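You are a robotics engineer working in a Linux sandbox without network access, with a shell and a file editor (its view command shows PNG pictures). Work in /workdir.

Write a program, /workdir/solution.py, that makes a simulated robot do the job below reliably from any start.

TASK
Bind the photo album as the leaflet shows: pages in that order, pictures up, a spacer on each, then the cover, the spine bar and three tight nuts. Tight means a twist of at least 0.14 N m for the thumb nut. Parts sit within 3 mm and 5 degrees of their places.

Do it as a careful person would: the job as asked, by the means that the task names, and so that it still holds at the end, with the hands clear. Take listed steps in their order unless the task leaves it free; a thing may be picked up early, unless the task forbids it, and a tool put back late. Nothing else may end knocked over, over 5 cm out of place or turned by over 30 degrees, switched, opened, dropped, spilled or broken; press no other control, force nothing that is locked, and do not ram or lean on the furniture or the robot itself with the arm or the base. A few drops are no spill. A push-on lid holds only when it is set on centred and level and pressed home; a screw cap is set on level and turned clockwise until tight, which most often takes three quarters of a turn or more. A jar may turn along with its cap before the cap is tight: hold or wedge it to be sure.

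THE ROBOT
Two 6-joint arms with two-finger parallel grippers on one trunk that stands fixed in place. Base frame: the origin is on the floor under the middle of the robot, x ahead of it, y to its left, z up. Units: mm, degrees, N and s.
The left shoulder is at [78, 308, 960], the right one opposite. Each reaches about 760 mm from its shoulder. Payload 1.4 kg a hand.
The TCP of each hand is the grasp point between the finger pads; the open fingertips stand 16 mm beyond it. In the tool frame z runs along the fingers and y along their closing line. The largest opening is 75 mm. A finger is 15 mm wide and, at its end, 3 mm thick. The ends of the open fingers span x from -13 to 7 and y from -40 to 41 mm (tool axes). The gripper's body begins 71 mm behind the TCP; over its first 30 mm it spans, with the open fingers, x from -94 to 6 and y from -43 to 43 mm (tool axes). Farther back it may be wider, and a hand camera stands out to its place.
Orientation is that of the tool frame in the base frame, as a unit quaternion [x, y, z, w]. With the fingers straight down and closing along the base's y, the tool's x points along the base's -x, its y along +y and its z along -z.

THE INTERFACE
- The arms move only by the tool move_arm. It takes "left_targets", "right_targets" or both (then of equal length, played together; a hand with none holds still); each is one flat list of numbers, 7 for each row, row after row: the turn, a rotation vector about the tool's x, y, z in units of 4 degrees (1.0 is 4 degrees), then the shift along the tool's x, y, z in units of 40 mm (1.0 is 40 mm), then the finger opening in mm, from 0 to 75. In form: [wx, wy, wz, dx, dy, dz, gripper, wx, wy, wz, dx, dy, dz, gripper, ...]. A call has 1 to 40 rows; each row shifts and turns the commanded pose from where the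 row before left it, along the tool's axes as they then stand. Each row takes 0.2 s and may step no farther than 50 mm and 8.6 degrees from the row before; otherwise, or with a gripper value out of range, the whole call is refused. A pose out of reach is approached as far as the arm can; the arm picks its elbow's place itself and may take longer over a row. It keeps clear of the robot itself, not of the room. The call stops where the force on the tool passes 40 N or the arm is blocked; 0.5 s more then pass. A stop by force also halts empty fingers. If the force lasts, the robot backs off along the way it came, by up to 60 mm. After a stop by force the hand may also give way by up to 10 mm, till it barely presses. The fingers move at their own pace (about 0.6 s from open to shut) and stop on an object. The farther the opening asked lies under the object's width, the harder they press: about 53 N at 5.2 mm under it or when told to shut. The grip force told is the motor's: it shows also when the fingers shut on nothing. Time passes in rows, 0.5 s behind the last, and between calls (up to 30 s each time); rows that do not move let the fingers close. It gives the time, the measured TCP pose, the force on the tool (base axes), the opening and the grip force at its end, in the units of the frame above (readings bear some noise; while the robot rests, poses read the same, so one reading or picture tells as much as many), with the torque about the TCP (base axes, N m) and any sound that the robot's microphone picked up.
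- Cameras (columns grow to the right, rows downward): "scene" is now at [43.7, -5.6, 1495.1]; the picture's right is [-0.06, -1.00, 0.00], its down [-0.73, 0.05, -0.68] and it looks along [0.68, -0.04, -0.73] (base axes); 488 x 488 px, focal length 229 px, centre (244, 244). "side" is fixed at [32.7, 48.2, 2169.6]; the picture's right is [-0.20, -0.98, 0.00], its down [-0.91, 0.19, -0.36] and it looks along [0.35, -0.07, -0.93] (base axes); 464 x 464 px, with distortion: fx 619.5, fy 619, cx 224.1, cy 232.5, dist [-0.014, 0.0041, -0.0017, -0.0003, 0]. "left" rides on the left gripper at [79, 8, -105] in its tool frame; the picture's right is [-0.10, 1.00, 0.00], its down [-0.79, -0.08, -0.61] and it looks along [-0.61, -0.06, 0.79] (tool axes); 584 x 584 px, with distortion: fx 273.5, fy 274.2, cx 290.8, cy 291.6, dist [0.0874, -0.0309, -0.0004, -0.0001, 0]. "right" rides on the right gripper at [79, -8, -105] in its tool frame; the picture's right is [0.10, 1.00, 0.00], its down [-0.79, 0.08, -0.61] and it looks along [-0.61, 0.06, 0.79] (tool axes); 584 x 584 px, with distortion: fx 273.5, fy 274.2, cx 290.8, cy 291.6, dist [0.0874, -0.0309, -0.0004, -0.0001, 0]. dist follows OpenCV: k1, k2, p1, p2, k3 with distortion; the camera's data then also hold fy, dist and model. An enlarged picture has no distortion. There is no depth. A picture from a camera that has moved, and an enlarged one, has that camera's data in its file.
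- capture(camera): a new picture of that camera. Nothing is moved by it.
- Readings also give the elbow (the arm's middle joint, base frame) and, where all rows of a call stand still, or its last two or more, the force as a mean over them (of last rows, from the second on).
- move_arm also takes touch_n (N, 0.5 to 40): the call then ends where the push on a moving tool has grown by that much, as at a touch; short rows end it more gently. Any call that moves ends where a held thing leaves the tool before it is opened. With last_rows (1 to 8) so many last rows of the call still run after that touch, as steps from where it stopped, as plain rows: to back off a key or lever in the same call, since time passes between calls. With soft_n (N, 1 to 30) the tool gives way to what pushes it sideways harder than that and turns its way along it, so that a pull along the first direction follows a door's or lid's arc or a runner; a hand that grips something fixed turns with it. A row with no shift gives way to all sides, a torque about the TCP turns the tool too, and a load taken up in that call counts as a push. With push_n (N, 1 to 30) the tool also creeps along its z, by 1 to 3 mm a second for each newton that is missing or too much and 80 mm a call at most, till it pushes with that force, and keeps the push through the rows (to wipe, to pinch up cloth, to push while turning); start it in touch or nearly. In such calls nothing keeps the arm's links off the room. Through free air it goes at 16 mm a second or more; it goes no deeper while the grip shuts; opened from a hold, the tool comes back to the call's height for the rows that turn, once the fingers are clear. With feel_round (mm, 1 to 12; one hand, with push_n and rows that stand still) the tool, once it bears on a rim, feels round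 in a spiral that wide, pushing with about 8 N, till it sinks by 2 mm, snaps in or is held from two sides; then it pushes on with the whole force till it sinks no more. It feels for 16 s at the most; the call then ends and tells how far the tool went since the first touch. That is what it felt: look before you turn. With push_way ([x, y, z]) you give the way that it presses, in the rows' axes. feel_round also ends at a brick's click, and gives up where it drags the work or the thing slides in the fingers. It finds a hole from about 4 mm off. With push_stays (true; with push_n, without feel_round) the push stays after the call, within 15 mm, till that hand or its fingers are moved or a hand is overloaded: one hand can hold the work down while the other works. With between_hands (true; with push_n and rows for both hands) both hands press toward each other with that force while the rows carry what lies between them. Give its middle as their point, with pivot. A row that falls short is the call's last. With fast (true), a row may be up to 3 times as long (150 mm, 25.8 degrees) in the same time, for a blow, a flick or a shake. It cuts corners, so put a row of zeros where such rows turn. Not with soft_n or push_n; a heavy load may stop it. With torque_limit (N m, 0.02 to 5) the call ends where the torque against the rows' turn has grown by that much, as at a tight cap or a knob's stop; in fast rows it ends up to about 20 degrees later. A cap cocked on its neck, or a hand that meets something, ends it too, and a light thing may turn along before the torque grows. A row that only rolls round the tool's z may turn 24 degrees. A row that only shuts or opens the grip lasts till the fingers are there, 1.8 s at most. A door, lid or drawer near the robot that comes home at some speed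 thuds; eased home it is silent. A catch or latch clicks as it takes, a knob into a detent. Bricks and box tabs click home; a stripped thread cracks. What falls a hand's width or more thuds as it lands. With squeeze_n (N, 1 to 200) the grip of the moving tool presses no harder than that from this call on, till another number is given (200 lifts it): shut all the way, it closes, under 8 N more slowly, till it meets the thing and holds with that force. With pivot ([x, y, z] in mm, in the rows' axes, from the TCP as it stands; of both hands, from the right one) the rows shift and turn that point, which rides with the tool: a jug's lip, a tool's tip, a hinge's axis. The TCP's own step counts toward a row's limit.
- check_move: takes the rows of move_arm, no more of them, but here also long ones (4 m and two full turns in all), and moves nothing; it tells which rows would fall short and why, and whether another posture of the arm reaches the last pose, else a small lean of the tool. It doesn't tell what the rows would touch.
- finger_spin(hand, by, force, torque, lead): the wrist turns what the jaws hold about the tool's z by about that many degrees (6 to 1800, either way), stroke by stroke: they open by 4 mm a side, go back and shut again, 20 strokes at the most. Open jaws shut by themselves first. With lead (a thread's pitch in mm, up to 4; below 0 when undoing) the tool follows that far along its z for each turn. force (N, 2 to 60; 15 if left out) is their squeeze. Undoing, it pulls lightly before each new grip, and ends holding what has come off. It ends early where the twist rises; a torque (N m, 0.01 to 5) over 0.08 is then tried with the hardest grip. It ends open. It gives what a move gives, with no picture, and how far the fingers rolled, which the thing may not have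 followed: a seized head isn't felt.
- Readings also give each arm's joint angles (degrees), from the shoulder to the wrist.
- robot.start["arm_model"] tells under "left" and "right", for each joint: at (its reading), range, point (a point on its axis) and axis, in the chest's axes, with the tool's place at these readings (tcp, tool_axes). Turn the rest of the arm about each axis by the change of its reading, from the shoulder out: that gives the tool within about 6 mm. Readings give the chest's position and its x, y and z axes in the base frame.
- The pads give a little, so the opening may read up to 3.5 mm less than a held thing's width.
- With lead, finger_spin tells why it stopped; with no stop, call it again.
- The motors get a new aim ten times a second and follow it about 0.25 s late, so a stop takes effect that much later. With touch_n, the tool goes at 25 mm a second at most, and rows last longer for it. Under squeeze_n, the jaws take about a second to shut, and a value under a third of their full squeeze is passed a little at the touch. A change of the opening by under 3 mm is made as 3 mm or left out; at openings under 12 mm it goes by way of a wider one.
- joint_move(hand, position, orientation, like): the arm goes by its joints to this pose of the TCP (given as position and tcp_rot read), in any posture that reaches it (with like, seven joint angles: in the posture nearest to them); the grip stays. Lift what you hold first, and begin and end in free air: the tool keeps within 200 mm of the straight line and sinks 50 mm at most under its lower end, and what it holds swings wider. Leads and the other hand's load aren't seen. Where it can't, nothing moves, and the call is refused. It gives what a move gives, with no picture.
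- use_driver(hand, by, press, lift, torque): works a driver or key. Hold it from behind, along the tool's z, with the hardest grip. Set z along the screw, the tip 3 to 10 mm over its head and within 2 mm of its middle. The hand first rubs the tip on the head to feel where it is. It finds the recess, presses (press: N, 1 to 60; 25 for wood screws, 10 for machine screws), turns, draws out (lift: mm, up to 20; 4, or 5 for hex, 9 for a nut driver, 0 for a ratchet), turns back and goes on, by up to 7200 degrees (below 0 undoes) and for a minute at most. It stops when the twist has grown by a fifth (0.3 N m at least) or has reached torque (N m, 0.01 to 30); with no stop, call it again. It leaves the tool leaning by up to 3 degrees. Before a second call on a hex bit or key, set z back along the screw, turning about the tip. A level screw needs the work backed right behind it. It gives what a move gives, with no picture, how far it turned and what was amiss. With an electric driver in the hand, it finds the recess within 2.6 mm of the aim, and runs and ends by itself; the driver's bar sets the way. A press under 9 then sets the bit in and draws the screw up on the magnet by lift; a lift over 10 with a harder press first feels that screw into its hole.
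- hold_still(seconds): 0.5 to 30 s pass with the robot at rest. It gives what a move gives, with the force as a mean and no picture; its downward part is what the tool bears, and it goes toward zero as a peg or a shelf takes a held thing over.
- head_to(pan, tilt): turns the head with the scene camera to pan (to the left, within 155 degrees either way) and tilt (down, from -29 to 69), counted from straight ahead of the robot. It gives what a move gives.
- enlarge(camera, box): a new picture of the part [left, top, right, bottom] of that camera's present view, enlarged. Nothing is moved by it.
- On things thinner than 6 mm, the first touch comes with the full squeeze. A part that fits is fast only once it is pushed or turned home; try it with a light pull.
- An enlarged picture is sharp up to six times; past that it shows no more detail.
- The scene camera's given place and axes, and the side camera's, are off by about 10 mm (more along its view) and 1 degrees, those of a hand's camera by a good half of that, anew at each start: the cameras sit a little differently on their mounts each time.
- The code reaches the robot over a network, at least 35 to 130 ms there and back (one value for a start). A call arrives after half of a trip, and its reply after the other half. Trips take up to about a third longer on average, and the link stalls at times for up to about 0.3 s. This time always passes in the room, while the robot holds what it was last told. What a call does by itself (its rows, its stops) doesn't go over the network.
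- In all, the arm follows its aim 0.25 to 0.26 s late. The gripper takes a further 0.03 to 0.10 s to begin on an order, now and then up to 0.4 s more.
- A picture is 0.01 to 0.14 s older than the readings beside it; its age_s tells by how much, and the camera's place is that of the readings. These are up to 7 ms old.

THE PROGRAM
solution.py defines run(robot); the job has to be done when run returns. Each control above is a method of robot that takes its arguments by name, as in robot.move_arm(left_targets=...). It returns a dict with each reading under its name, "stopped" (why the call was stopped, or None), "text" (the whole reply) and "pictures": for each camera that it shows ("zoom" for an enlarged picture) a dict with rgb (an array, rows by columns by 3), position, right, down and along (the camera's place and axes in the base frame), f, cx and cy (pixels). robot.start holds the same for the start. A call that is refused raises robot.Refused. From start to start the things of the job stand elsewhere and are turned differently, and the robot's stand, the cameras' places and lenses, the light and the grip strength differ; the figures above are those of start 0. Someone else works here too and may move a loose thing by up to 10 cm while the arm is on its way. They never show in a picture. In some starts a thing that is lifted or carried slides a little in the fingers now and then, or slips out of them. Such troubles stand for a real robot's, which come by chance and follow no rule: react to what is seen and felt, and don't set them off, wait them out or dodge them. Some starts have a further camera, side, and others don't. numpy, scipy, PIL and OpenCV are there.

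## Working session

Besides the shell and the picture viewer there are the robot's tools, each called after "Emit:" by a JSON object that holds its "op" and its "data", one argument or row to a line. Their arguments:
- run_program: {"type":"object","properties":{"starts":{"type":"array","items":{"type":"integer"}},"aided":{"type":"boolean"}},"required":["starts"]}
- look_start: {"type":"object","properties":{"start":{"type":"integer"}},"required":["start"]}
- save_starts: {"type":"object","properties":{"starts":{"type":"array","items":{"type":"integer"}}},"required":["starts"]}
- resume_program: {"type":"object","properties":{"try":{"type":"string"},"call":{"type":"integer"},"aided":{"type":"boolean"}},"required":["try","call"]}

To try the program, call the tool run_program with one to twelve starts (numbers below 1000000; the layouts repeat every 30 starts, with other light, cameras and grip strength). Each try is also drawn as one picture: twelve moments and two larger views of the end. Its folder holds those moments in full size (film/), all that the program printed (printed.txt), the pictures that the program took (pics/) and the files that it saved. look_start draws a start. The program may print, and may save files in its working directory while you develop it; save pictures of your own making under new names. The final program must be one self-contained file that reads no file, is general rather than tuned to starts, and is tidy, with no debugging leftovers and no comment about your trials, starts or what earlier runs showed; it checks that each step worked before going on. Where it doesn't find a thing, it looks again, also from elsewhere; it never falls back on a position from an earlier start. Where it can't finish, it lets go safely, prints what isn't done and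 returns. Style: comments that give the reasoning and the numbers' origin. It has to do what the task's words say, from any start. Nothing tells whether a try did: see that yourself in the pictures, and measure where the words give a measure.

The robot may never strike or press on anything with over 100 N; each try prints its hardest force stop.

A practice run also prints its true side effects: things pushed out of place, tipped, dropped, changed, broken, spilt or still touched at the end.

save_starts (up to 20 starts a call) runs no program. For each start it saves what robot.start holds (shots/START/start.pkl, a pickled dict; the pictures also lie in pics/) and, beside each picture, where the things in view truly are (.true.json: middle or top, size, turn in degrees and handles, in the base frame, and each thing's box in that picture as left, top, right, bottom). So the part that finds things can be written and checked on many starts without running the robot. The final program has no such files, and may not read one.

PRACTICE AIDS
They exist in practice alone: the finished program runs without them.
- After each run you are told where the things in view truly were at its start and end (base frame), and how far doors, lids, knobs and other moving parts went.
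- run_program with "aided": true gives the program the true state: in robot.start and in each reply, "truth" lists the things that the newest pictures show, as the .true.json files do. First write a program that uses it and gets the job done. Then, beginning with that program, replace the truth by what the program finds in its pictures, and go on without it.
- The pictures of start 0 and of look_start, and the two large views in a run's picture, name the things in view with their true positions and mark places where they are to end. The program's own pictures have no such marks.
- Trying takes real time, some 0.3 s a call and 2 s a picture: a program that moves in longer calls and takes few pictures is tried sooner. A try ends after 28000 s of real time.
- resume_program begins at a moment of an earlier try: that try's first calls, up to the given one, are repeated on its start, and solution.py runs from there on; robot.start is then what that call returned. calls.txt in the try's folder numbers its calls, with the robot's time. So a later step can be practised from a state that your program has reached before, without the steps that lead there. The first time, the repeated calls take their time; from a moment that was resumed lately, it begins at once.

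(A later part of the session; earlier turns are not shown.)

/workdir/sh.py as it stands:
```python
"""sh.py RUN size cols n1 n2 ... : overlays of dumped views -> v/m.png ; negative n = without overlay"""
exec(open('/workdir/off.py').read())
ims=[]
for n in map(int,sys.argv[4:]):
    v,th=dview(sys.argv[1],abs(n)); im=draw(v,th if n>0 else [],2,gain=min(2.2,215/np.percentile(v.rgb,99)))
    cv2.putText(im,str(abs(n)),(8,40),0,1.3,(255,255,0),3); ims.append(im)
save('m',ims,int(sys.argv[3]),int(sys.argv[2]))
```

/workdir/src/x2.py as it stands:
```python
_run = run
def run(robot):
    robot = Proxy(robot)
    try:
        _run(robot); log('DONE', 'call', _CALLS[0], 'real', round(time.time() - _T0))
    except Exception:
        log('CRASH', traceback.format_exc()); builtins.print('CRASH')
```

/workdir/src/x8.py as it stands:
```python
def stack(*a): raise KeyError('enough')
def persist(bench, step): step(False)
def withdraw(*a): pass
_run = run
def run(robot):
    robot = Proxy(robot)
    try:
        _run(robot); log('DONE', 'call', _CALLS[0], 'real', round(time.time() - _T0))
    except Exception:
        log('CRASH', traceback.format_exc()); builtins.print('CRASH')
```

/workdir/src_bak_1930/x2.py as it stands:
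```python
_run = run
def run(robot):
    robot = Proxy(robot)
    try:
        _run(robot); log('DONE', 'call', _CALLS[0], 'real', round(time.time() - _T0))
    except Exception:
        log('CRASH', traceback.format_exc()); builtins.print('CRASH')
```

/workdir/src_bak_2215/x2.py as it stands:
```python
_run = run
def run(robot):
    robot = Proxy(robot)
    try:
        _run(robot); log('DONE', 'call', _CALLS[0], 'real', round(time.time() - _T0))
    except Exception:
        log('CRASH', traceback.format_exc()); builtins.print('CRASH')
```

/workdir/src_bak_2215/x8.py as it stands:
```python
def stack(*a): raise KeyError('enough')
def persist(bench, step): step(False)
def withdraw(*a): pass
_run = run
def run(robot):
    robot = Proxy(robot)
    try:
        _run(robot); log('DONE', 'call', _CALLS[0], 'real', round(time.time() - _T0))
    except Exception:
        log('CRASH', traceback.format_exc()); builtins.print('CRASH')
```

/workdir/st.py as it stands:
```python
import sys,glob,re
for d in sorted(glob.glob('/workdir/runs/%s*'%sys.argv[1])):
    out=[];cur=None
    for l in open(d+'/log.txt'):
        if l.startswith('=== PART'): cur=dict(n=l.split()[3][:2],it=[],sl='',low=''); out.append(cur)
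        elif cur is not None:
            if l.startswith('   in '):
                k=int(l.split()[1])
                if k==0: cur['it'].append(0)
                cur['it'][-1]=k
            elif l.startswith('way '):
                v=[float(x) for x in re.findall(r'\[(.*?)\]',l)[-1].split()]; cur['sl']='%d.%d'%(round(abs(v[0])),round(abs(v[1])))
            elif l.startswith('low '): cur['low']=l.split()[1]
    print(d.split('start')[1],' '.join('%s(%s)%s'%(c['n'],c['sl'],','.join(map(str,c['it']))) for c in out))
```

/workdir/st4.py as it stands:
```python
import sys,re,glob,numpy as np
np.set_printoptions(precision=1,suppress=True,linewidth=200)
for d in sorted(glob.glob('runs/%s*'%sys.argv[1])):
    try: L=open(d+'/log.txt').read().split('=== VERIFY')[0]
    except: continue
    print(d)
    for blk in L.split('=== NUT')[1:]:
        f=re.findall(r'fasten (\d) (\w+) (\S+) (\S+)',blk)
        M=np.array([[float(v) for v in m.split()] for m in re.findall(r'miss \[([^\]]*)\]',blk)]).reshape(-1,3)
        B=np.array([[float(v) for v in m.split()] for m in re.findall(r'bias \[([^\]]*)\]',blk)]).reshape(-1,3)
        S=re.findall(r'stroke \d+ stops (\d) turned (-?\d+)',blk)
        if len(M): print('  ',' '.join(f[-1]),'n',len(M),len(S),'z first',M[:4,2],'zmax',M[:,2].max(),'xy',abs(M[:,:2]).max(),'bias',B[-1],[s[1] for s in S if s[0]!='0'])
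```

```bash
cd /workdir; ./lg 045_start206 | awk '/=== PART 11/{p=1} p' | cut -c1-240 | grep -v '^    ' | head -70; ./lg 045_start206 | grep '^way' | cut -c1-120
```

```text
=== PART 11 spacer clock 695.9 call 532
way spacer [  0. -24.  11.] [ -7.64 -41.93   2.93] [ 0. -8. -0.] 5.2
  locate spacer [0.56] [ 0.1   0.15 -0.14 -0.57 -0.33 -0.04] [0.3  0.12 0.06 0.21 0.31 0.21] #195
  locate spacer [0.79] [-0.05  0.   -0.01  0.05 -0.02 -0.07] [0.38 0.14 0.07 0.34 0.07 0.25] #196
at grasp [ 0.03  0.12  0.08 -0.62  0.12 -0.82] [-2.4 -0.2 -0.1]
shut 21.4 10.1 [ 0.24 -0.03  0.08 -0.35  0.65  0.12] [ 0.7  0.1 -0.1]
lifted 21.4 [-0.6 -0.7 -2.3]
  fix left 0.6 [-0.01  0.03  0.    0.06  0.03 -0.17] [0.17 0.14 0.12 0.21 0.38 0.58] #197
  locate spacer [0.68] [-0.48  0.22  0.64  2.1  -1.01 -0.01] [0.12 0.95 0.12 0.21 0.56 0.21] #198
  locate spacer [0.77] [-0.02 -0.01  0.01  0.06 -1.66  1.01] [0.18 0.2  0.17 0.19 0.29 0.3 ] #199
high holes [-2.37 -0.43 76.96 -1.64 -0.43 77.62 -0.9  -0.42 78.28] F [-5.2  2.4 -0.5] q [ 26.  60.  46.  39.  58. -64.] open 21.4
  fix left 0.54 [-0.01 -0.07 -0.04 -0.    0.13 -0.03] [0.14 0.12 0.1  0.17 0.34 0.44] #200
  locate spacer [0.73] [ 0.    0.04  0.05 -0.02  1.57 -0.99] [0.11 0.38 0.11 0.11 0.48 0.19] #201
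  locate spacer [0.74] [ 0.01 -0.02 -0.02  0.06 -1.72  0.95] [0.18 0.2  0.18 0.19 0.32 0.33] #202
hover holes [-4.15  1.36 53.56 -4.56  1.36 52.97 -4.96  1.37 52.38] F [-2.6  1.   0.8] q [ 25.  62.  48.  38.  58. -66.] open 21.4
   in 0 [ 0.58  0.54 -0.4  -4.56  1.36  0.59] [53.56 52.97 52.38] [-2.6  1.   0.8]
   in 1 [-0.24 -0.14 -0.17 -1.71 -0.15  0.24] [46.31 46.55 46.79] [ 3.4 -1.2  3.6]
   in 2 [-0.34 -0.08 -0.13 -1.28 -0.27  0.35] [45.96 46.31 46.66] [-3.7  1.7  1.9]
   in 3 [-0.47  0.39 -0.21 -0.62 -1.71  0.48] [41.91 42.39 42.87] [-12.8   5.6   1.3]
  fix left 0.54 [-0.01 -0.06 -0.03  0.41  0.34 -0.21] [0.14 0.12 0.11 0.2  0.41 0.48] #203
  FARTHER 0.6295114323689287 0.7552148243716904
  locate spacer [0.76] [-2.68 -4.15 -0.84 -0.81  2.69 -0.43] [0.13 1.23 0.13 0.23 0.54 0.21] #204
  locate spacer [0.76] [-0.02 -0.02  0.02  0.07 -2.28  1.07] [0.18 0.2  0.18 0.19 0.3  0.33] #205
seen holes [ 1.23 -0.09 41.52  0.18  0.   44.69 -0.88  0.1  47.86] F [-5.3  2.4  0.6] q [ 25.  63.  48.  35.  57. -65.] open 21.4
TROUBLE Traceback (most recent call last):
  File "solution.py", line 1932, in persist
  File "solution.py", line 1516, in stack
  File "solution.py", line 1439, in thread
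  File "solution.py", line 773, in line
<run_path>.Trouble: the left arm cannot reach far enough
 #206
TROUBLE Traceback (most recent call last):
  File "solution.py", line 1932, in persist
  File "solution.py", line 1516, in stack
  File "solution.py", line 1421, in thread
  File "solution.py", line 989, in travel
<run_path>.Trouble: the left arm cannot reach far enough
 #207
TROUBLE Traceback (most recent call last):
  File "solution.py", line 1932, in persist
  File "solution.py", line 1516, in stack
  File "solution.py", line 1421, in thread
  File "solution.py", line 989, in travel
<run_path>.Trouble: the left arm cannot reach far enough
 #208
TROUBLE Traceback (most recent call last):
  File "solution.py", line 1932, in persist
  File "solution.py", line 1516, in stack
  File "solution.py", line 1421, in thread
  File "solution.py", line 989, in travel
<run_path>.Trouble: the left arm cannot reach far enough
 #209
DONE call 572 real 1277
way page [-35.   77.    2.5] -156 [2. 0. 0.] 8.0
way spacer [  0. -24.  11.] [ -9.55 -41.89   3.67] [  0. -10.  -0.] 7.3
way page [-35.   77.    2.5] -156 [2. 0. 0.] 8.0
way spacer [  0. -24.  11.] [ -9.55 -41.89   3.67] [  0. -10.  -0.] 7.1
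way page [-35.   77.    2.5] -156 [2. 0. 0.] 8.0
way spacer [  0. -24.  11.] [ -9.55 -41.89   3.67] [  0. -10.  -0.] 5.6
way page [-35.   77.    2.5] -156 [2. 0. 0.] 8.0
way spacer [  0. -24.  11.] [ -7.64 -41.93   2.93] [ 0. -8. -0.] 5.2
way page [-35.   77.    2.5] -156 [2. 0. 0.] 8.0
way spacer [  0. -24.  11.] [ -7.64 -41.93   2.93] [ 0. -8. -0.] 5.2
way page [-35.   77.    2.5] -156 [2. 0. 0.] 8.0
way spacer [  0. -24.  11.] [ -7.64 -41.93   2.93] [ 0. -8. -0.] 5.2
```

```bash
cd /workdir; python st.py 045 | cut -c1-220; python st4.py 045 | cut -c1-220; for s in 200 201 202 203 204 205 206 207 208 209 210 211; do echo "== $s"; ./lg 045_start$s | grep -E 'Trying again|Going on|Giving up|STOPPED.*force|^TEXT' | grep -v torque | cut -c1-200 | head -12; done
```

```text
200 pa(2.0)2 sp(0.10)3 pa(2.0)2 sp(0.10)1 pa(2.0)4 sp(0.10)2 pa(2.0)2 sp(0.10)1 pa(2.0)2 sp(0.10)1 pa(2.0)3 sp(0.10)1 co(2.0)2 sp(0.4)3
201 pa(2.0)2 sp(0.0)1 pa(2.0)2 sp(0.0)6 pa(2.0)2 sp(0.0)7 pa(2.0)2 sp(0.0)3 pa(2.0)3 sp(0.0)2 pa(2.0)2 sp(0.0)1 co(2.0)3 sp(0.0)5
202 pa(2.0)5 sp(0.10)3 pa(2.0)2 sp(0.10)4 pa(2.0)2 sp(0.8)5 pa(2.0)2 sp(0.8)3 pa(2.0)3 sp(0.8)3 pa(2.0)3 sp(0.8)8 co(2.0)2 sp(0.3)1
203 pa(2.0)2 sp(0.0)1 pa(2.0)2 sp(0.0)1 pa(2.0)3 sp(0.0)1 pa(2.0)3 sp(0.0)2 pa(2.0)2 sp(0.0)2 pa(2.0)4 sp(0.0)1 co(2.0)2 sp(0.0)1
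204 pa(2.0)4 sp(0.5)1 pa(2.0)4 sp(0.5)1 pa(2.0)2 sp(0.5)3 pa(2.0)4 sp(0.5)2 pa(2.0)2 sp(0.5)8 pa(2.0)3 sp(0.5)1 co(2.0)2 sp(0.1)1
205 pa(2.0)2 sp(0.0)1 pa(2.0)4 sp(0.0)2 pa(2.0)2 sp(0.0)1 pa(2.0)2 sp(0.0)2 pa(2.0)2 sp(0.0)4 pa(2.0)3 sp(0.0)2 co(2.0)2 sp(0.0)2
206 pa(2.0)3 sp(0.10)1 pa(2.0)2 sp(0.10)1 pa(2.0)4 sp(0.10)1 pa(2.0)2 sp(0.8)1 pa(2.0)3 sp(0.8)2 pa(2.0)3 sp(0.8)3
207 pa(2.0)2 sp(0.0)15 pa(2.0)2 sp(0.0)2 pa(2.0)2 sp(0.0)1 pa(2.0)2 sp(0.0)4 pa(2.0)2 sp(0.0)1 pa(2.0)2 sp(0.0)1 co(2.0)2 sp(0.0)2
208 pa(2.0)2 sp(0.7)1 pa(2.0)3 sp(0.7)4 pa(2.0)10 sp(0.7)1 pa(2.0)2 sp(0.7)5 pa(2.0)3 sp(0.7)1 pa(2.0)3 sp(0.5)2 co(2.0)2 sp(0.2)1
209 pa(2.0)2 sp(0.5)1 pa(2.0)3 sp(0.5)4 pa(2.0)3 sp(0.5)4 pa(2.0)2 sp(0.5)1 pa(2.0)2 sp(0.5)2 pa(2.0)3 sp(0.5)4 co(2.0)3 sp(0.1)2,5
210 pa(2.0)2 sp(0.8)5 pa(2.0)2 sp(0.10)3 pa(2.0)2 sp(0.8)1 pa(2.0)3 sp(0.8)3 pa(2.0)3 sp(0.8)4 pa(2.0)3 sp(0.8)3 co(2.0)4 sp(0.3)4
211 pa(2.0)3 sp(0.0)4 pa(2.0)2 sp(0.0)1 pa(2.0)5 sp(0.0)2 pa(2.0)4 sp(0.0)2 pa(2.0)4 sp(0.0)2 pa(2.0)2 sp(0.0)3 co(2.0)3 sp(0.0)1
runs/045_start200
   0 right 80.0 -40.0 n 24 20 z first [ 0.2 -0.8  1.5 -0.5] zmax 2.03 xy 5.27 bias [ 2.1 -1.9 -0.9] ['80', '16']
   2 left 5.0 -60.0 n 44 37 z first [-2.  -1.9  1.6 -1.2] zmax 3.78 xy 3.46 bias [-1.4 -1.7 -1.9] ['17', '15']
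   1 right 75.0 -20.0 n 27 26 z first [-0.6 -0.4  1.  -1.4] zmax 1.53 xy 3.49 bias [ 0.9 -1.  -0.7] ['54', '6']
   0 right 57.5 -12.5 n 2 2 z first [-1.  -1.1] zmax -0.99 xy 1.78 bias [-0.4 -1.4 -0.8] ['25', '23']
   2 left 5.0 -60.0 n 3 2 z first [-1.3 -2.2  0.8] zmax 0.8 xy 1.37 bias [ 0.7 -1.9 -2.8] ['15', '15']
   1 right 62.5 -7.5 n 4 2 z first [-3.6 -1.1  0.9  0.3] zmax 0.9 xy 2.64 bias [-0.1 -0.8 -3. ] ['22', '15']
runs/045_start201
   0 left 25.0 -90.0 n 22 21 z first [-1.9  0.4  0.4 -0.7] zmax 2.62 xy 2.88 bias [-0.8 -1.7 -2.1] ['51', '15']
   2 left 50.0 -90.0 n 21 19 z first [-2.  -0.4  1.   0.6] zmax 1.67 xy 1.92 bias [ 0.4 -0.8 -0.7] ['13', '12']
   1 left 42.5 -97.5 n 19 19 z first [-0.7  0.1 -0.4 -0.2] zmax 0.91 xy 2.11 bias [-0.3 -1.2 -0.7] ['39', '16']
   0 left 0.0 -70.0 n 2 2 z first [-1.4 -0.4] zmax -0.36 xy 1.48 bias [-1.2 -0.3 -1.1] ['19', '18']
   2 left 15.0 -55.0 n 2 2 z first [-1.5 -1. ] zmax -0.98 xy 0.85 bias [-0.1 -0.7 -1.2] ['8', '8']
   1 left 7.5 -62.5 n 2 2 z first [-0.1 -0.9] zmax -0.14 xy 1.66 bias [-0.5 -1.3 -0.1] ['11', '16']
runs/045_start202
   0 right 75.0 -30.0 n 25 23 z first [-2.2  0.9 -0.8  1.5] zmax 2.25 xy 3.73 bias [-0.1 -0.3 -1.3] ['26', '2']
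   2 left 10.0 -65.0 n 41 33 z first [1.1 0.1 0.4 1.4] zmax 1.89 xy 4.1 bias [-0.2  0.8  0.1] ['8', '8']
   1 right 65.0 -15.0 n 36 31 z first [-3.2 -0.1 -0.5  1.2] zmax 2.97 xy 7.08 bias [ 1.9 -1.1 -1.1] ['57', '5']
   0 right 55.0 -15.0 n 3 2 z first [-0.8 -1.2  0.9] zmax 0.88 xy 1.84 bias [-1.  -0.6 -1.6] ['36', '9']
   2 left 7.5 -62.5 n 3 2 z first [-1.2 -2.   0.9] zmax 0.87 xy 1.28 bias [ 0.  -0.8 -2.5] ['6', '8']
   1 right 60.0 -10.0 n 3 2 z first [ 0.9 -4.  -0.4] zmax 0.9 xy 1.28 bias [-0.1 -0.1 -2.5] ['8', '7']
runs/045_start203
   0 right 107.5 -32.5 n 19 18 z first [-2.1  0.1  0.1 -0.9] zmax 1.56 xy 4.83 bias [ 0.2 -0.3 -1.6] ['10', '11']
   2 left 47.5 -92.5 n 20 19 z first [-3.7 -0.   0.7 -0.2] zmax 1.22 xy 2.74 bias [-0.5 -0.  -0.1] ['11', '4']
   1 left 42.5 -97.5 n 20 19 z first [-2.5  1.3  0.3  0.3] zmax 1.34 xy 2.38 bias [-0.6 -0.4 -0.3] ['41', '15']
   0 right 72.5 2.5 n 3 2 z first [-2.   0.3 -0.4] zmax 0.28 xy 1.48 bias [ 0.4 -1.5 -1.4] ['8', '8']
   2 left 12.5 -57.5 n 3 2 z first [ 0.5 -2.2  0.4] zmax 0.54 xy 1.34 bias [-0.2 -0.2 -1.3] ['10', '10']
   1 left 7.5 -62.5 n 2 2 z first [-0.3 -1. ] zmax -0.32 xy 0.67 bias [-0.2 -0.5 -0.3] ['13', '18']
runs/045_start204
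   0 right 85.0 -20.0 n 30 26 z first [-1.9 -2.2 -0.2  0.6] zmax 1.45 xy 4.59 bias [ 0.7 -0.6 -2. ] ['28', '2']
   2 left 52.5 -87.5 n 22 18 z first [-3.5 -1.1  1.3  0.2] zmax 2.32 xy 3.72 bias [ 0.5 -0.5  0.1] ['106', '14']
   1 left 40.0 -90.0 n 27 24 z first [-1.3 -1.6  0.7 -0.3] zmax 1.38 xy 3.69 bias [-0.6 -0.4  0.5] ['25', '5']
   0 right 67.5 -2.5 n 3 2 z first [-2.8 -0.2 -0. ] zmax -0.0 xy 0.83 bias [-0.2 -0.2 -2.5] ['17', '17']
   2 left 15.0 -55.0 n 4 2 z first [-1.6 -0.2 -0.7  0.8] zmax 0.84 xy 2.32 bias [-0.1 -0.  -2. ] ['8', '8']
   1 left 10.0 -60.0 n 3 2 z first [ 0.6 -2.   0.2] zmax 0.59 xy 0.74 bias [ 0.7 -0.1 -1.1] ['17', '6']
runs/045_start205
   0 left 25.0 -90.0 n 23 21 z first [-0.6  0.9 -0.5 -0.3] zmax 1.67 xy 4.81 bias [-0.6 -0.8 -1.5] ['63', '5']
   2 left 47.5 -92.5 n 20 19 z first [-1.4 -0.4 -0.3  0.1] zmax 1.1 xy 3.27 bias [-0.2 -0.6 -1. ] ['58', '25']
   1 left 40.0 -95.0 n 21 19 z first [-2.6 -0.3  0.4 -0.6] zmax 3.6 xy 1.84 bias [-0.9 -1.  -1.6] ['114', '4']
   0 left 2.5 -67.5 n 4 2 z first [-1.2  0.1 -1.4 -0.6] zmax 0.1 xy 3.11 bias [-0.1  0.2 -2. ] ['13', '12']
   2 left 12.5 -57.5 n 3 2 z first [-2.1  0.6 -1.4] zmax 0.6 xy 1.46 bias [-0.1 -0.8 -1.2] ['20', '20']
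   1 left 10.0 -60.0 n 3 2 z first [-0.5 -0.1 -1.8] zmax -0.15 xy 1.95 bias [-0.7 -1.1 -0.5] ['26', '6']
runs/045_start206
runs/045_start207
   0 right 95.0 -40.0 n 19 18 z first [ 0.3 -0.8 -0.9  0.2] zmax 1.75 xy 4.32 bias [-0.2 -0.2 -1.4] ['81', '18']
   2 left 42.5 -97.5 n 19 18 z first [-3.2  1.6 -0.5  1. ] zmax 1.56 xy 2.51 bias [-0.2 -0.3 -0.7] ['104', '14']
   1 left 35.0 -100.0 n 23 21 z first [-0.5 -3.1 -0.1  1. ] zmax 1.03 xy 3.16 bias [-0.5 -1.2 -1.9] ['46', '15']
   0 right 62.5 -7.5 n 4 2 z first [-3.4 -1.2  2.7 -0.9] zmax 2.71 xy 2.5 bias [ 0.2 -0.8 -1.6] ['16', '16']
   2 left 7.5 -62.5 n 3 2 z first [ 0.1 -2.5  0.8] zmax 0.83 xy 1.16 bias [-0.4 -1.1 -1.9] ['9', '9']
   1 left 2.5 -67.5 n 4 2 z first [ 0.2 -1.  -2.6  0.1] zmax 0.17 xy 1.91 bias [-0.3 -1.1 -2.8] ['10', '6']
runs/045_start208
   0 left 25.0 -75.0 n 25 24 z first [-2.9  2.   0.2  1.2] zmax 2.02 xy 3.54 bias [ 1.3 -1.3  0.3] ['50', '19']
   2 left 55.0 -80.0 n 27 21 z first [-0.5  0.4  1.  -0.9] zmax 4.3 xy 3.34 bias [-0.4 -1.  -2.4] ['34', '6']
   1 left 40.0 -80.0 n 22 21 z first [-1.7 -0.5 -0.3  0.4] zmax 3.67 xy 4.67 bias [-1.5 -1.  -1.6] ['88', '7']
   0 left 10.0 -60.0 n 4 2 z first [-0.3 -0.7 -3.2  1.3] zmax 1.33 xy 2.51 bias [-0.2 -0.7 -3.4] ['8', '9']
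   2 left 22.5 -47.5 n 3 2 z first [-1.1 -1.9  1.2] zmax 1.2 xy 1.22 bias [-1.  -1.6 -2.4] ['17', '17']
   1 left 15.0 -55.0 n 3 2 z first [-0.7 -2.   0.5] zmax 0.51 xy 1.21 bias [-0.7 -1.9 -2.2] ['15', '20']
runs/045_start209
   0 right 92.5 -47.5 n 19 17 z first [-1.2 -0.9  0.4 -0.1] zmax 2.12 xy 2.06 bias [ 1.1  0.3 -0.9] ['137', '11']
   2 left 30.0 -95.0 n 24 21 z first [-2.5  1.3  1.3  0.7] zmax 1.28 xy 4.95 bias [-0.8 -0.5 -2.9] ['10', '13']
   1 right 90.0 -35.0 n 23 21 z first [-0.3 -0.2 -1.5  0.7] zmax 0.86 xy 4.67 bias [-0.3 -2.2 -2.3] ['9', '5']
   0 right 57.5 -12.5 n 2 2 z first [-1.3  0.3] zmax 0.29 xy 0.97 bias [ 0.2 -0.8 -1. ] ['37', '9']
   2 left 2.5 -67.5 n 4 2 z first [-1.4 -0.3 -1.1  1.8] zmax 1.83 xy 2.83 bias [-0.4 -1.7 -2.2] ['42', '11']
   1 right 62.5 -7.5 n 4 2 z first [-2.2  0.7  1.4  0.2] zmax 1.38 xy 4.99 bias [ 0.7 -0.8 -0.1] ['45', '16']
   0 right 57.5 -12.5 n 2 2 z first [-1.7  0.3] zmax 0.28 xy 0.9 bias [-0.7 -0.2 -1.4] ['10', '8']
   2 left 2.5 -67.5 n 4 2 z first [-0.4 -0.9 -2.4  1. ] zmax 0.97 xy 3.83 bias [-0.6 -0.7 -3. ] ['13', '12']
   1 right 62.5 -7.5 n 4 2 z first [-1.9 -0.2  1.  -0. ] zmax 1.0 xy 4.05 bias [-0.7 -0.6 -0.9] ['15', '16']
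runs/045_start210
   0 right 57.5 -12.5 n 33 32 z first [-1.1 -0.9 -0.4  0.6] zmax 2.04 xy 1.75 bias [-0.2 -0.3 -0.8] ['39', '10']
   2 left 15.0 -70.0 n 33 29 z first [-3.7  0.   1.2 -1.2] zmax 3.83 xy 5.18 bias [-0.9  0.2 -0.8] ['50', '17']
   1 right 65.0 -10.0 n 37 33 z first [-1.9 -0.3 -0.4  0.2] zmax 3.07 xy 4.86 bias [ 1.1 -1.1 -1.3] ['41', '18']
   0 right 57.5 -12.5 n 2 2 z first [-1.2  0.3] zmax 0.26 xy 1.62 bias [-0.8  0.2 -1. ] ['39', '9']
   2 left 7.5 -62.5 n 4 2 z first [-0.1  0.1 -4.2  1.3] zmax 1.31 xy 1.87 bias [-0.5 -0.9 -3.4] ['11', '9']
   1 right 60.0 -10.0 n 3 2 z first [-3.1 -0.3 -0.1] zmax -0.15 xy 2.6 bias [-1.5  1.6 -2.7] ['16', '22']
runs/045_start211
   0 right 95.0 -45.0 n 18 18 z first [ 1.5 -0.5  0.4 -0.1] zmax 1.68 xy 2.6 bias [ 0.4 -0.2 -0.1] ['9', '7']
   2 left 37.5 -102.5 n 22 18 z first [-5.1  0.5  0.1 -0.2] zmax 3.37 xy 12.11 bias [ 1.5 -3.6 -1.7] ['128', '22']
== 200
== 201
== 202
== 203
== 204
== 205
== 206
== 207
== 208
TEXT 597 move_arm ['stopped in row 8 (left hand): the held thing left the tool; the commanded pose is now the measured one']
== 209
== 210
== 211
TEXT 946 move_arm ["right hand out of reach, approached as far as the arm can: row 40 (row 40: the arm would meet the robot's body; short by 6.0 mm and 1.0 degrees)"]
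```

```bash
cd /workdir; ./lg 045_start211 | awk '/=== NUT 2/{p=1} /=== NUT 1/{p=0} p' | cut -c1-200 | head -60; cat x8.py; cat x2.py; cat build.py
```

```text
=== NUT 2 clock 830.1 call 809
sweeps [('left', 40, -105), ('right', 105, -35)]
fasten 2 left 37.5 -102.5
fetch nut left [-196.09   22.25  -40.  ] 8.0 -75
  locate nut [0.54] [ 0.03  0.01  0.   -1.15  0.1   0.77] [0.28 0.29 0.01 0.18 0.9  0.55] #263
at grasp [ 0.26  0.22  0.01 -0.27  0.44 -0.82] [ 1.2 -1.5 -0.6]
shut 19.2 16.2 [ 0.25  0.16 -0.06  0.54 -0.38 -0.52] [-0.2  1.   1.4]
  locate nut [0.74] [-0.12 -0.04 -0.    0.38 -0.23 -0.14] [0.56 0.59 0.01 0.19 1.08 0.31] #264
nut lifted 19.2 [-8.53  0.11 19.27]
  fix left 0.54 [-0.2  -0.05  0.02 -0.24 -0.85  2.86] [0.15 0.23 0.18 0.66 0.56 0.47] #265
  locate nut [0.75] [ 0.03  0.02  0.    0.1  -0.04 -0.03] [0.58 0.56 0.01 0.71 0.61 0.26] #266
  nut at [-3.25 -2.99 76.67] [-0.37  0.05 -0.44]
  fix left 0.62 [-0.14  0.01  0.04 -0.38  0.47  0.44] [0.11 0.21 0.17 0.62 0.53 0.35] #267
  locate nut [0.76] [ 0.03 -0.05  0.    0.01 -0.02 -0.  ] [0.58 0.56 0.01 0.71 0.6  0.27] #268
  nut at [-1.4  -0.42 56.18] [-0.    0.33  0.19]
peck 0 [-0.17  0.7  44.99] [-0.4  0.5  1.3]
  fix left 0.62 [-0.06 -0.01 -0.03 -0.06  0.25  1.75] [0.19 0.22 0.18 0.73 0.88 0.46] #269
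  locate nut [0.76] [-0.04  0.5   0.    0.4  -0.26  0.05] [0.58 0.56 0.01 0.71 0.61 0.26] #270
  nut at [-0.28  0.6  45.92] [-0.18  0.07  0.22]
stroke 0 stops 0 turned 70 0.19 [ 0.09 58.66 45.92] [-11.5   2.9  -1.6] [0.1  0.05 0.09] 18.9 16.0
  locate nut [0.69] [ 0.    0.   -0.    0.79 -1.09 -2.77] [0.01 0.01 0.01 0.62 0.35 0.23] #271
  miss [ 4.36 -2.83 -5.1 ] bias [0. 0. 0.]
  locate nut [0.72] [-0.    0.    0.    0.32  0.47 -0.25] [0.01 0.01 0.01 0.59 0.37 0.2 ] #272
  miss [0.47 1.41 0.46] bias [ 3.49 -2.26 -4.  ]
  shut [0.94 1.   1.8 ] 18.9
stroke 1 stops 0 turned 140 0.58 [ 1.19 58.04 42.7 ] [-10.1   1.8  -0.5] [0.09 0.08 0.08] 18.9 18.0
  miss [-1.65 -1.41  0.09] bias [ 3.86 -1.14 -3.64]
  shut [-1.06 -0.77 -0.5 ] 18.9
stroke 2 stops 0 turned 140 0.97 [ 1.19 58.04 42.31] [-12.4   2.1  -1.1] [ 0.05 -0.01  0.06] 18.9 16.7
  miss [ 2.29  0.55 -0.18] bias [ 2.55 -2.27 -3.56]
  miss [-0.31  0.56 -0.53] bias [ 4.38 -1.83 -3.71]
  shut [0.12 0.31 0.32] 19.2
stroke 3 stops 0 turned 140 1.36 [ 1.19 58.04 41.93] [-11.8   2.9   0.2] [ 0.1  -0.08  0.07] 19.2 16.2
  miss [ 0.51 -0.55 -0.32] bias [ 4.13 -1.38 -4.13]
  shut [-0.37 -0.11 -0.08] 18.9
stroke 4 stops 0 turned 140 1.75 [ 1.19 58.04 41.54] [ 7.1 -1.6 -1.3] [0.07 0.11 0.11] 18.9 17.6
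  locate nut [0.75] [ 0.    0.   -0.    0.02  0.12 -0.18] [0.01 0.01 0.01 0.59 0.36 0.2 ] #273
  miss [ 1.53  0.52 -0.35] bias [ 4.54 -1.82 -4.39]
  shut [ 0.48  0.93 -0.  ] 18.9
stroke 5 stops 0 turned 140 2.14 [ 1.21 58.16 40.97] [-9.9  3.2 -0.5] [0.11 0.11 0.1 ] 18.9 16.9
  miss [0.45 0.03 0.47] bias [ 5.76 -1.41 -4.67]
  shut [0.15 0.26 0.22] 19.2
stroke 6 stops 0 turned 140 2.52 [ 1.21 58.16 40.58] [-10.3   2.2  -0.9] [0.1  0.03 0.12] 19.2 16.4
  miss [-0.79  0.87 -0.84] bias [ 6.12 -1.38 -4.29]
  shut [0.37 0.85 0.15] 18.9
stroke 7 stops 0 turned 140 2.91 [ 1.21 58.16 40.19] [-1.3 -0.1 -1.6] [0.01 0.17 0.04] 18.9 17.5
  miss [ 1.7  -0.72  0.46] bias [ 5.49 -0.69 -4.97]
  shut [0.39 0.02 0.08] 18.9
stroke 8 stops 0 turned 140 3.3 [ 1.21 58.16 39.8 ] [-12.4   4.2  -1.3] [ 0.08 -0.11  0.1 ] 18.9 18.7
  locate nut [0.77] [-0.    0.   -0.    0.    0.27  0.1 ] [0.01 0.01 0.01 0.6  0.38 0.21] #274
  miss [ 0.91  1.34 -0.89] bias [ 6.85 -1.26 -4.6 ]
  shut [0.53 1.26 0.01] 19.2
stroke 9 stops 0 turned 140 3.69 [ 1.22 58.43 39.51] [-12.5   3.2  -1.2] [ 0.03 -0.07  0.11] 19.2 16.1
  miss [-0.13 -1.29  0.66] bias [ 7.58 -0.19 -5.32]
  shut [-0.14 -0.22  0.65] 18.9
stroke 10 stops 0 turned 140 4.08 [ 1.22 58.43 39.12] [-11.6   2.6  -0.4] [ 0.06 -0.06  0.11] 18.9 18.4
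  miss [-1.12 -0.41 -1.76] bias [ 7.48 -1.22 -4.79]
  shut [-0.01  0.2  -0.24] 18.9
stroke 11 stops 0 turned 140 4.47 [ 1.22 58.43 38.73] [-9.2  1.5  0.4] [0.14 0.12 0.13] 18.9 18.0
  miss [ 2.15  0.79 -0.67] bias [ 6.58 -1.55 -6.2 ]
#!/usr/bin/env python
"""build.py [x_main.py [checkpoint.pkl]] -> solution.py ; build.py final"""
import sys, glob, base64, re
src = ''.join(open(f).read() for f in sorted(glob.glob('/workdir/src/[a-j]_*.py')))
a = sys.argv[1:]
if a[:1] == ['final']:
    src = ''.join(l for l in src.splitlines(True) if not l.rstrip().endswith('# dev')).rstrip() + '\n'
else:
    src += open('/workdir/src/dev.py').read()
    if len(a) > 1: src += 'RESUME = %r\n' % base64.b64encode(open(a[1], 'rb').read())
    src += open('/workdir/src/' + a[0]).read()
compile(src, 'solution.py', 'exec')
open('/workdir/solution.py', 'w').write(src)cat: x8.py: No such file or directory
cat: x2.py: No such file or directory
```

```bash
cd /workdir; ./lg 045_start208 | grep -B8 -A32 'TEXT 597' | cut -c1-200; ./lg 045_start207 | grep -B10 -A12 'TROUBLE' | cut -c1-200
```

```text
CHECKPOINT p11 call 585 real 1259
=== PART 11 spacer clock 757.0 call 585
way spacer [  0. -24.  11.] [ -3.82 -41.98   1.47] [ 0. -7. -0.] 6.9
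  locate spacer [0.77] [-0.27 -0.02 -0.05 -0.74 -0.44 -0.1 ] [0.21 0.1  0.05 0.24 0.23 0.19] #201
  locate spacer [0.82] [ 0.02  0.   -0.01 -0.18  0.01  0.11] [0.39 0.15 0.07 0.4  0.07 0.27] #202
at grasp [ 0.1   0.14 -0.23 -0.29  0.33 -0.93] [-6.2 -3.8  2.6]
shut 21.5 8.9 [ 0.32  0.07 -0.12  0.92  1.62  0.5 ] [ 0.3 -0.1  0.1]
lifted 21.5 [ 1.2 -0.3 -1.3]
TEXT 597 move_arm ['stopped in row 8 (left hand): the held thing left the tool; the commanded pose is now the measured one']
STOPPED left stopped in row 8 (left hand): the held thing left the tool; the commanded pose is now the measured one [ 0.   0.7 -0.5] 0.0
TROUBLE Traceback (most recent call last):
  File "solution.py", line 1932, in persist
    return step(attempt > 0)
  File "solution.py", line 1516, in stack
    thread(bench, part)
    ~~~~~~^^^^^^^^^^^^^
  File "solution.py", line 1421, in thread
    bench.travel(arm, hand(TIP + 28))
    ~~~~~~~~~~~~^^^^^^^^^^^^^^^^^^^^^
  File "solution.py", line 990, in travel
    arm.follow(self.route(arm, goal))
    ~~~~~~~~~~^^^^^^^^^^^^^^^^^^^^^^^
  File "solution.py", line 749, in follow
    self.refresh()
    ~~~~~~~~~~~~^^
  File "solution.py", line 792, in refresh
    self.check_load()
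    ~~~~~~~~~~~~~~~^^
  File "solution.py", line 803, in check_load
    raise Trouble(f'the {part.name} has slipped from the {self.side} hand')
<run_path>.Trouble: the spacer has slipped from the left hand
 #203
  locate spacer [0.] [0. 0. 0. 0. 0. 0.] [3.   3.   2.   5.99 4.01 4.  ] #204
  locate spacer [0.] [0. 0. 0. 0. 0. 0.] [3.   3.   2.   5.99 4.01 4.  ] #205
  locate spacer [0.] [0. 0. 0. 0. 0. 0.] [3.   3.   2.   5.99 4.01 4.  ] #206
  locate spacer [0.] [0. 0. 0. 0. 0. 0.] [3. 3. 2. 6. 4. 4.] #207
  locate spacer [0.] [0. 0. 0. 0. 0. 0.] [3. 3. 2. 6. 4. 4.] #208
  locate spacer [0.] [0. 0. 0. 0. 0. 0.] [3. 3. 2. 6. 4. 4.] #209
  locate spacer [0.62] [-1.15  0.71  0.25  0.01  0.63  0.24] [0.99 1.45 1.28 2.2  1.76 2.88] #210
  locate spacer [0.65] [-2.74 -3.23  2.69 -1.21  1.46 -0.07] [0.84 0.9  0.75 2.21 1.68 2.85] #211
  locate spacer [0.62] [ 0.9   5.   -1.79  0.88  0.33  0.16] [1.04 1.59 1.41 2.25 1.77 2.92] #212
  locate nut [0.8] [-0.   -0.    0.   -0.27  0.57  1.3 ] [0.01 0.01 0.01 0.6  0.36 0.18] #248
  nut at [ -0.5  -58.46  41.22]
CHECKPOINT n1 call 746 real 2436
=== NUT 2 clock 808.4 call 746
sweeps [('left', 50, -105), ('right', 80, 0)]
fasten 2 left 42.5 -97.5
fetch nut left [ 61.63 457.2  -40.  ] 8.0 15
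  locate nut [0.54] [-0.01  0.04 -0.   -1.55  2.56 -2.07] [0.29 0.28 0.01 0.85 0.2  0.58] #249
at grasp [-0.01  0.19 -0.21  0.23 -0.43  0.88] [ 2.5  1.1 -0.2]
shut 0.0 0.0 [0.34 0.41 0.13 0.05 1.13 0.68] [-1.  -0.1  0.9]
TROUBLE Traceback (most recent call last):
  File "solution.py", line 1932, in persist
    return step(attempt > 0)
  File "solution.py", line 1868, in fasten
    fetch_nut(bench, arm)
    ~~~~~~~~~^^^^^^^^^^^^
  File "solution.py", line 1700, in fetch_nut
    pick_nut(bench, nut, reach)
    ~~~~~~~~^^^^^^^^^^^^^^^^^^^
  File "solution.py", line 1641, in pick_nut
    grasp(arm, nut, reach.grip, reach.approach, 20)
    ~~~~~^^^^^^^^^^^^^^^^^^^^^^^^^^^^^^^^^^^^^^^^^^
  File "solution.py", line 1317, in grasp
```

```bash
cd /workdir; cat src/x8.py; echo ----; cat src/x2.py; echo ----; ./lg 045_start208 | grep -A42 '#203' | cut -c1-200 | tail -32; ./lg 045_start207 | grep -A30 'missed the nut' | cut -c1-200; rm -f v/m.png; python sh.py 045_start211 500 3 263 265 267 269 270 271
```

```text
def stack(*a): raise KeyError('enough')
def persist(bench, step): step(False)
def withdraw(*a): pass
_run = run
def run(robot):
    robot = Proxy(robot)
    try:
        _run(robot); log('DONE', 'call', _CALLS[0], 'real', round(time.time() - _T0))
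    except Exception:
        log('CRASH', traceback.format_exc()); builtins.print('CRASH')
----
_run = run
def run(robot):
    robot = Proxy(robot)
    try:
        _run(robot); log('DONE', 'call', _CALLS[0], 'real', round(time.time() - _T0))
    except Exception:
        log('CRASH', traceback.format_exc()); builtins.print('CRASH')
----
  locate spacer [0.] [0. 0. 0. 0. 0. 0.] [3. 3. 2. 6. 4. 4.] #214
  locate spacer [0.] [0. 0. 0. 0. 0. 0.] [3. 3. 2. 6. 4. 4.] #215
  locate spacer [0.] [0. 0. 0. 0. 0. 0.] [3. 3. 2. 6. 4. 4.] #216
  locate spacer [0.] [0. 0. 0. 0. 0. 0.] [3. 3. 2. 6. 4. 4.] #217
  locate spacer [0.] [0. 0. 0. 0. 0. 0.] [3. 3. 2. 6. 4. 4.] #218
  locate spacer [0.] [0. 0. 0. 0. 0. 0.] [3. 3. 2. 6. 4. 4.] #219
  locate spacer [0.] [0. 0. 0. 0. 0. 0.] [3. 3. 2. 6. 4. 4.] #220
  locate spacer [0.] [0. 0. 0. 0. 0. 0.] [3. 3. 2. 6. 4. 4.] #221
way spacer [  0. -24.  11.] [  0. -42.   0.] [ 0. -5. -0.] 4.0
  locate spacer [0.07] [-0.06 -0.04  0.06  0.78 -2.07  1.18] [0.51 0.43 0.28 1.26 0.83 1.2 ] #222
  FARTHER 0.04649726028075684 0.7760055688116714
  locate spacer [0.78] [ 1.27  5.35  4.27 -7.88 -2.37  3.41] [1.24 0.31 0.26 0.51 0.29 0.44] #223
at grasp [-0.13 -0.33  0.03  0.96  0.43  2.68] [3.8 2.8 4.3]
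shut 21.5 14.3 [-0.4  -0.77 -0.28  2.28 -2.26  2.7 ] [-1.7  0.3  5.4]
lifted 21.5 [-0.7  0.6 -1.6]
  fix left 0.43 [-0.02  0.02  0.1  -1.27  0.09  0.35] [0.16 0.15 0.1  0.21 0.71 0.59] #224
  locate spacer [0.74] [-1.04 -0.12  2.6  -1.66 -2.32 -0.97] [0.15 0.84 0.14 0.22 0.44 0.19] #225
  locate spacer [0.66] [ 0.11  0.01 -0.14  0.03  0.1   0.29] [0.16 0.2  0.15 0.19 0.2  0.25] #226
high holes [-6.34 -1.71 76.41 -3.75 -1.64 77.23 -1.17 -1.58 78.06] F [ 0.1 -0.3 -0.1] q [ 10.  58.  46.  60.  49. -76.] open 21.5
  fix left 0.72 [ 0.    0.03 -0.02 -0.79  0.13  0.05] [0.16 0.14 0.07 0.19 0.57 0.57] #227
  locate spacer [0.76] [-0.1  -0.02  0.09 -0.1  -0.06 -0.33] [0.12 0.37 0.12 0.13 0.36 0.17] #228
  locate spacer [0.67] [ 0.05 -0.   -0.06  0.05 -0.34  0.68] [0.16 0.2  0.15 0.19 0.22 0.26] #229
hover holes [ 1.34 -0.02 62.69  1.58 -0.02 62.84  1.81 -0.02 62.99] F [-5.  -0.6 -0.6] q [ 10.  62.  42.  62.  50. -80.] open 21.5
   in 0 [ 0.05  0.11 -0.06  0.14  0.31  0.06] [50.14 50.08 50.03] [-14.5   2.   -0.8]
   in 1 [ 0.03 -0.14 -0.14  1.74  0.05  0.03] [49.08 49.05 49.03] [ 3.6  0.5 -0.2]
   in 2 [-0.02 -0.04  0.16  0.28  0.29  0.02] [42.24 42.26 42.27] [-5.9  0.6 -0.8]
  fix left 0.75 [-0.03  0.01 -0.04 -0.38 -0.81  0.48] [0.13 0.14 0.07 0.15 0.27 0.42] #230
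  locate spacer [0.8] [-0.26  0.03 -0.05 -0.01  0.54 -0.56] [0.13 0.71 0.13 0.19 0.4  0.19] #231
  locate spacer [0.75] [ 0.13 -0.04 -0.13 -0.03  0.23 -0.23] [0.16 0.2  0.15 0.19 0.23 0.26] #232
seen holes [-0.3   0.18 41.98 -0.36  0.18 42.17 -0.42  0.18 42.37] F [ 1.   0.9 -1. ] q [ 10.  63.  44.  59.  50. -80.] open 21.5
low 35 holes [-0.19  0.37 34.85 -0.25  0.37 35.04 -0.31  0.37 35.23] F [-7.   0.4 -1.5] q [ 10.  63.  46.  57.  50. -80.] open 21.5
  locate spacer [0.75] [ 0.1  -0.11 -0.06  0.03 -0.04 -0.18] [0.44 1.53 0.36 0.38 0.21 0.5 ] #233
<run_path>.Trouble: the left hand has missed the nut
 #250
=== NUT 2 clock 1105.7 call 761
  locate nut [0.11] [0.   0.   0.   0.05 0.01 0.32] [0.01 0.01 0.01 0.65 0.6  1.05] #251
sweeps [('left', 50, -105), ('right', 80, 0)]
fasten 2 left 42.5 -97.5
nuts [(array([ 92., 504.]), np.float64(0.61)), (array([-272.,   -8.]), np.float64(0.59))]
  locate nut [0.55] [-0.   -0.   -0.   -0.06 -0.98 -0.  ] [0.01 0.01 0.01 0.44 0.39 0.1 ] #252
  locate nut [0.47] [-0.   -0.    0.   -0.74 -0.62 -0.  ] [0.01 0.01 0.01 0.31 0.27 0.1 ] #253
NUTS [array([  0., -58.,  40.]), array([ 91.94, 503.02, -40.  ]), array([-272.74,   -8.62,  -40.  ])]
fetch nut left [ 91.94 503.02 -40.  ] 8.0 15
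  locate nut [0.5] [-0.01  0.04 -0.   -0.72  2.62 -2.74] [0.29 0.29 0.01 0.87 0.21 0.6 ] #254
at grasp [-0.09  0.16  0.01 -0.41  0.08  0.54] [-5.9 -2.9 -1.9]
shut 19.2 16.3 [-0.07  0.28 -0.05 -0.04  0.32 -1.1 ] [-0.2  0.4  0.7]
  locate nut [0.73] [ 0.09  0.29  0.    0.7   0.5  -0.48] [0.59 0.56 0.01 1.06 0.2  0.34] #255
nut lifted 19.2 [-9.55  0.05 18.96]
  fix left 0.63 [-0.17 -0.06  0.05  0.34  0.17  1.46] [0.17 0.24 0.18 0.64 0.47 0.45] #256
  locate nut [0.79] [ 0.03  0.16 -0.    0.14 -0.07 -0.05] [0.58 0.55 0.01 0.73 0.5  0.27] #257
  nut at [-0.25 -0.04 70.88] [-0.53  0.55 -0.06]
  fix left 0.65 [-0.11 -0.03  0.02  0.21  0.25  1.04] [0.15 0.22 0.18 0.63 0.46 0.4 ] #258
  locate nut [0.79] [-0.06 -0.04 -0.   -0.05 -0.03  0.  ] [0.57 0.55 0.01 0.73 0.48 0.26] #259
  nut at [-1.37 -0.51 56.73] [0.03 0.17 0.02]
peck 0 [ 1.1  -0.18 46.31] [-0.1 -0.1  1.3]
  fix left 0.68 [-0.09 -0.03  0.01  0.34  0.24  1.56] [0.19 0.22 0.19 0.74 0.78 0.46] #260
  locate nut [0.77] [ 0.    0.2  -0.   -0.14  0.   -0.19] [0.58 0.55 0.01 0.73 0.48 0.26] #261
  nut at [ 1.21  0.04 45.44] [-0.36 -0.09 -0.05]
stroke 0 stops 0 turned 70 0.19 [ 1.09 57.48 45.44] [-0.6 -0.1 -1.5] [0.   0.1  0.05] 18.9 16.3
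  locate nut [0.69] [-0.    0.    0.   -0.22  1.15 -1.46] [0.01 0.01 0.01 0.53 0.44 0.24] #262
  miss [-1.09  1.87 -3.23] bias [0. 0. 0.]
  locate nut [0.75] [-0.    0.    0.    0.15  0.45 -0.08] [0.01 0.01 0.01 0.54 0.41 0.22] #263
  miss [ 1.04 -0.26  1.56] bias [-0.87  1.5  -2.58]
```

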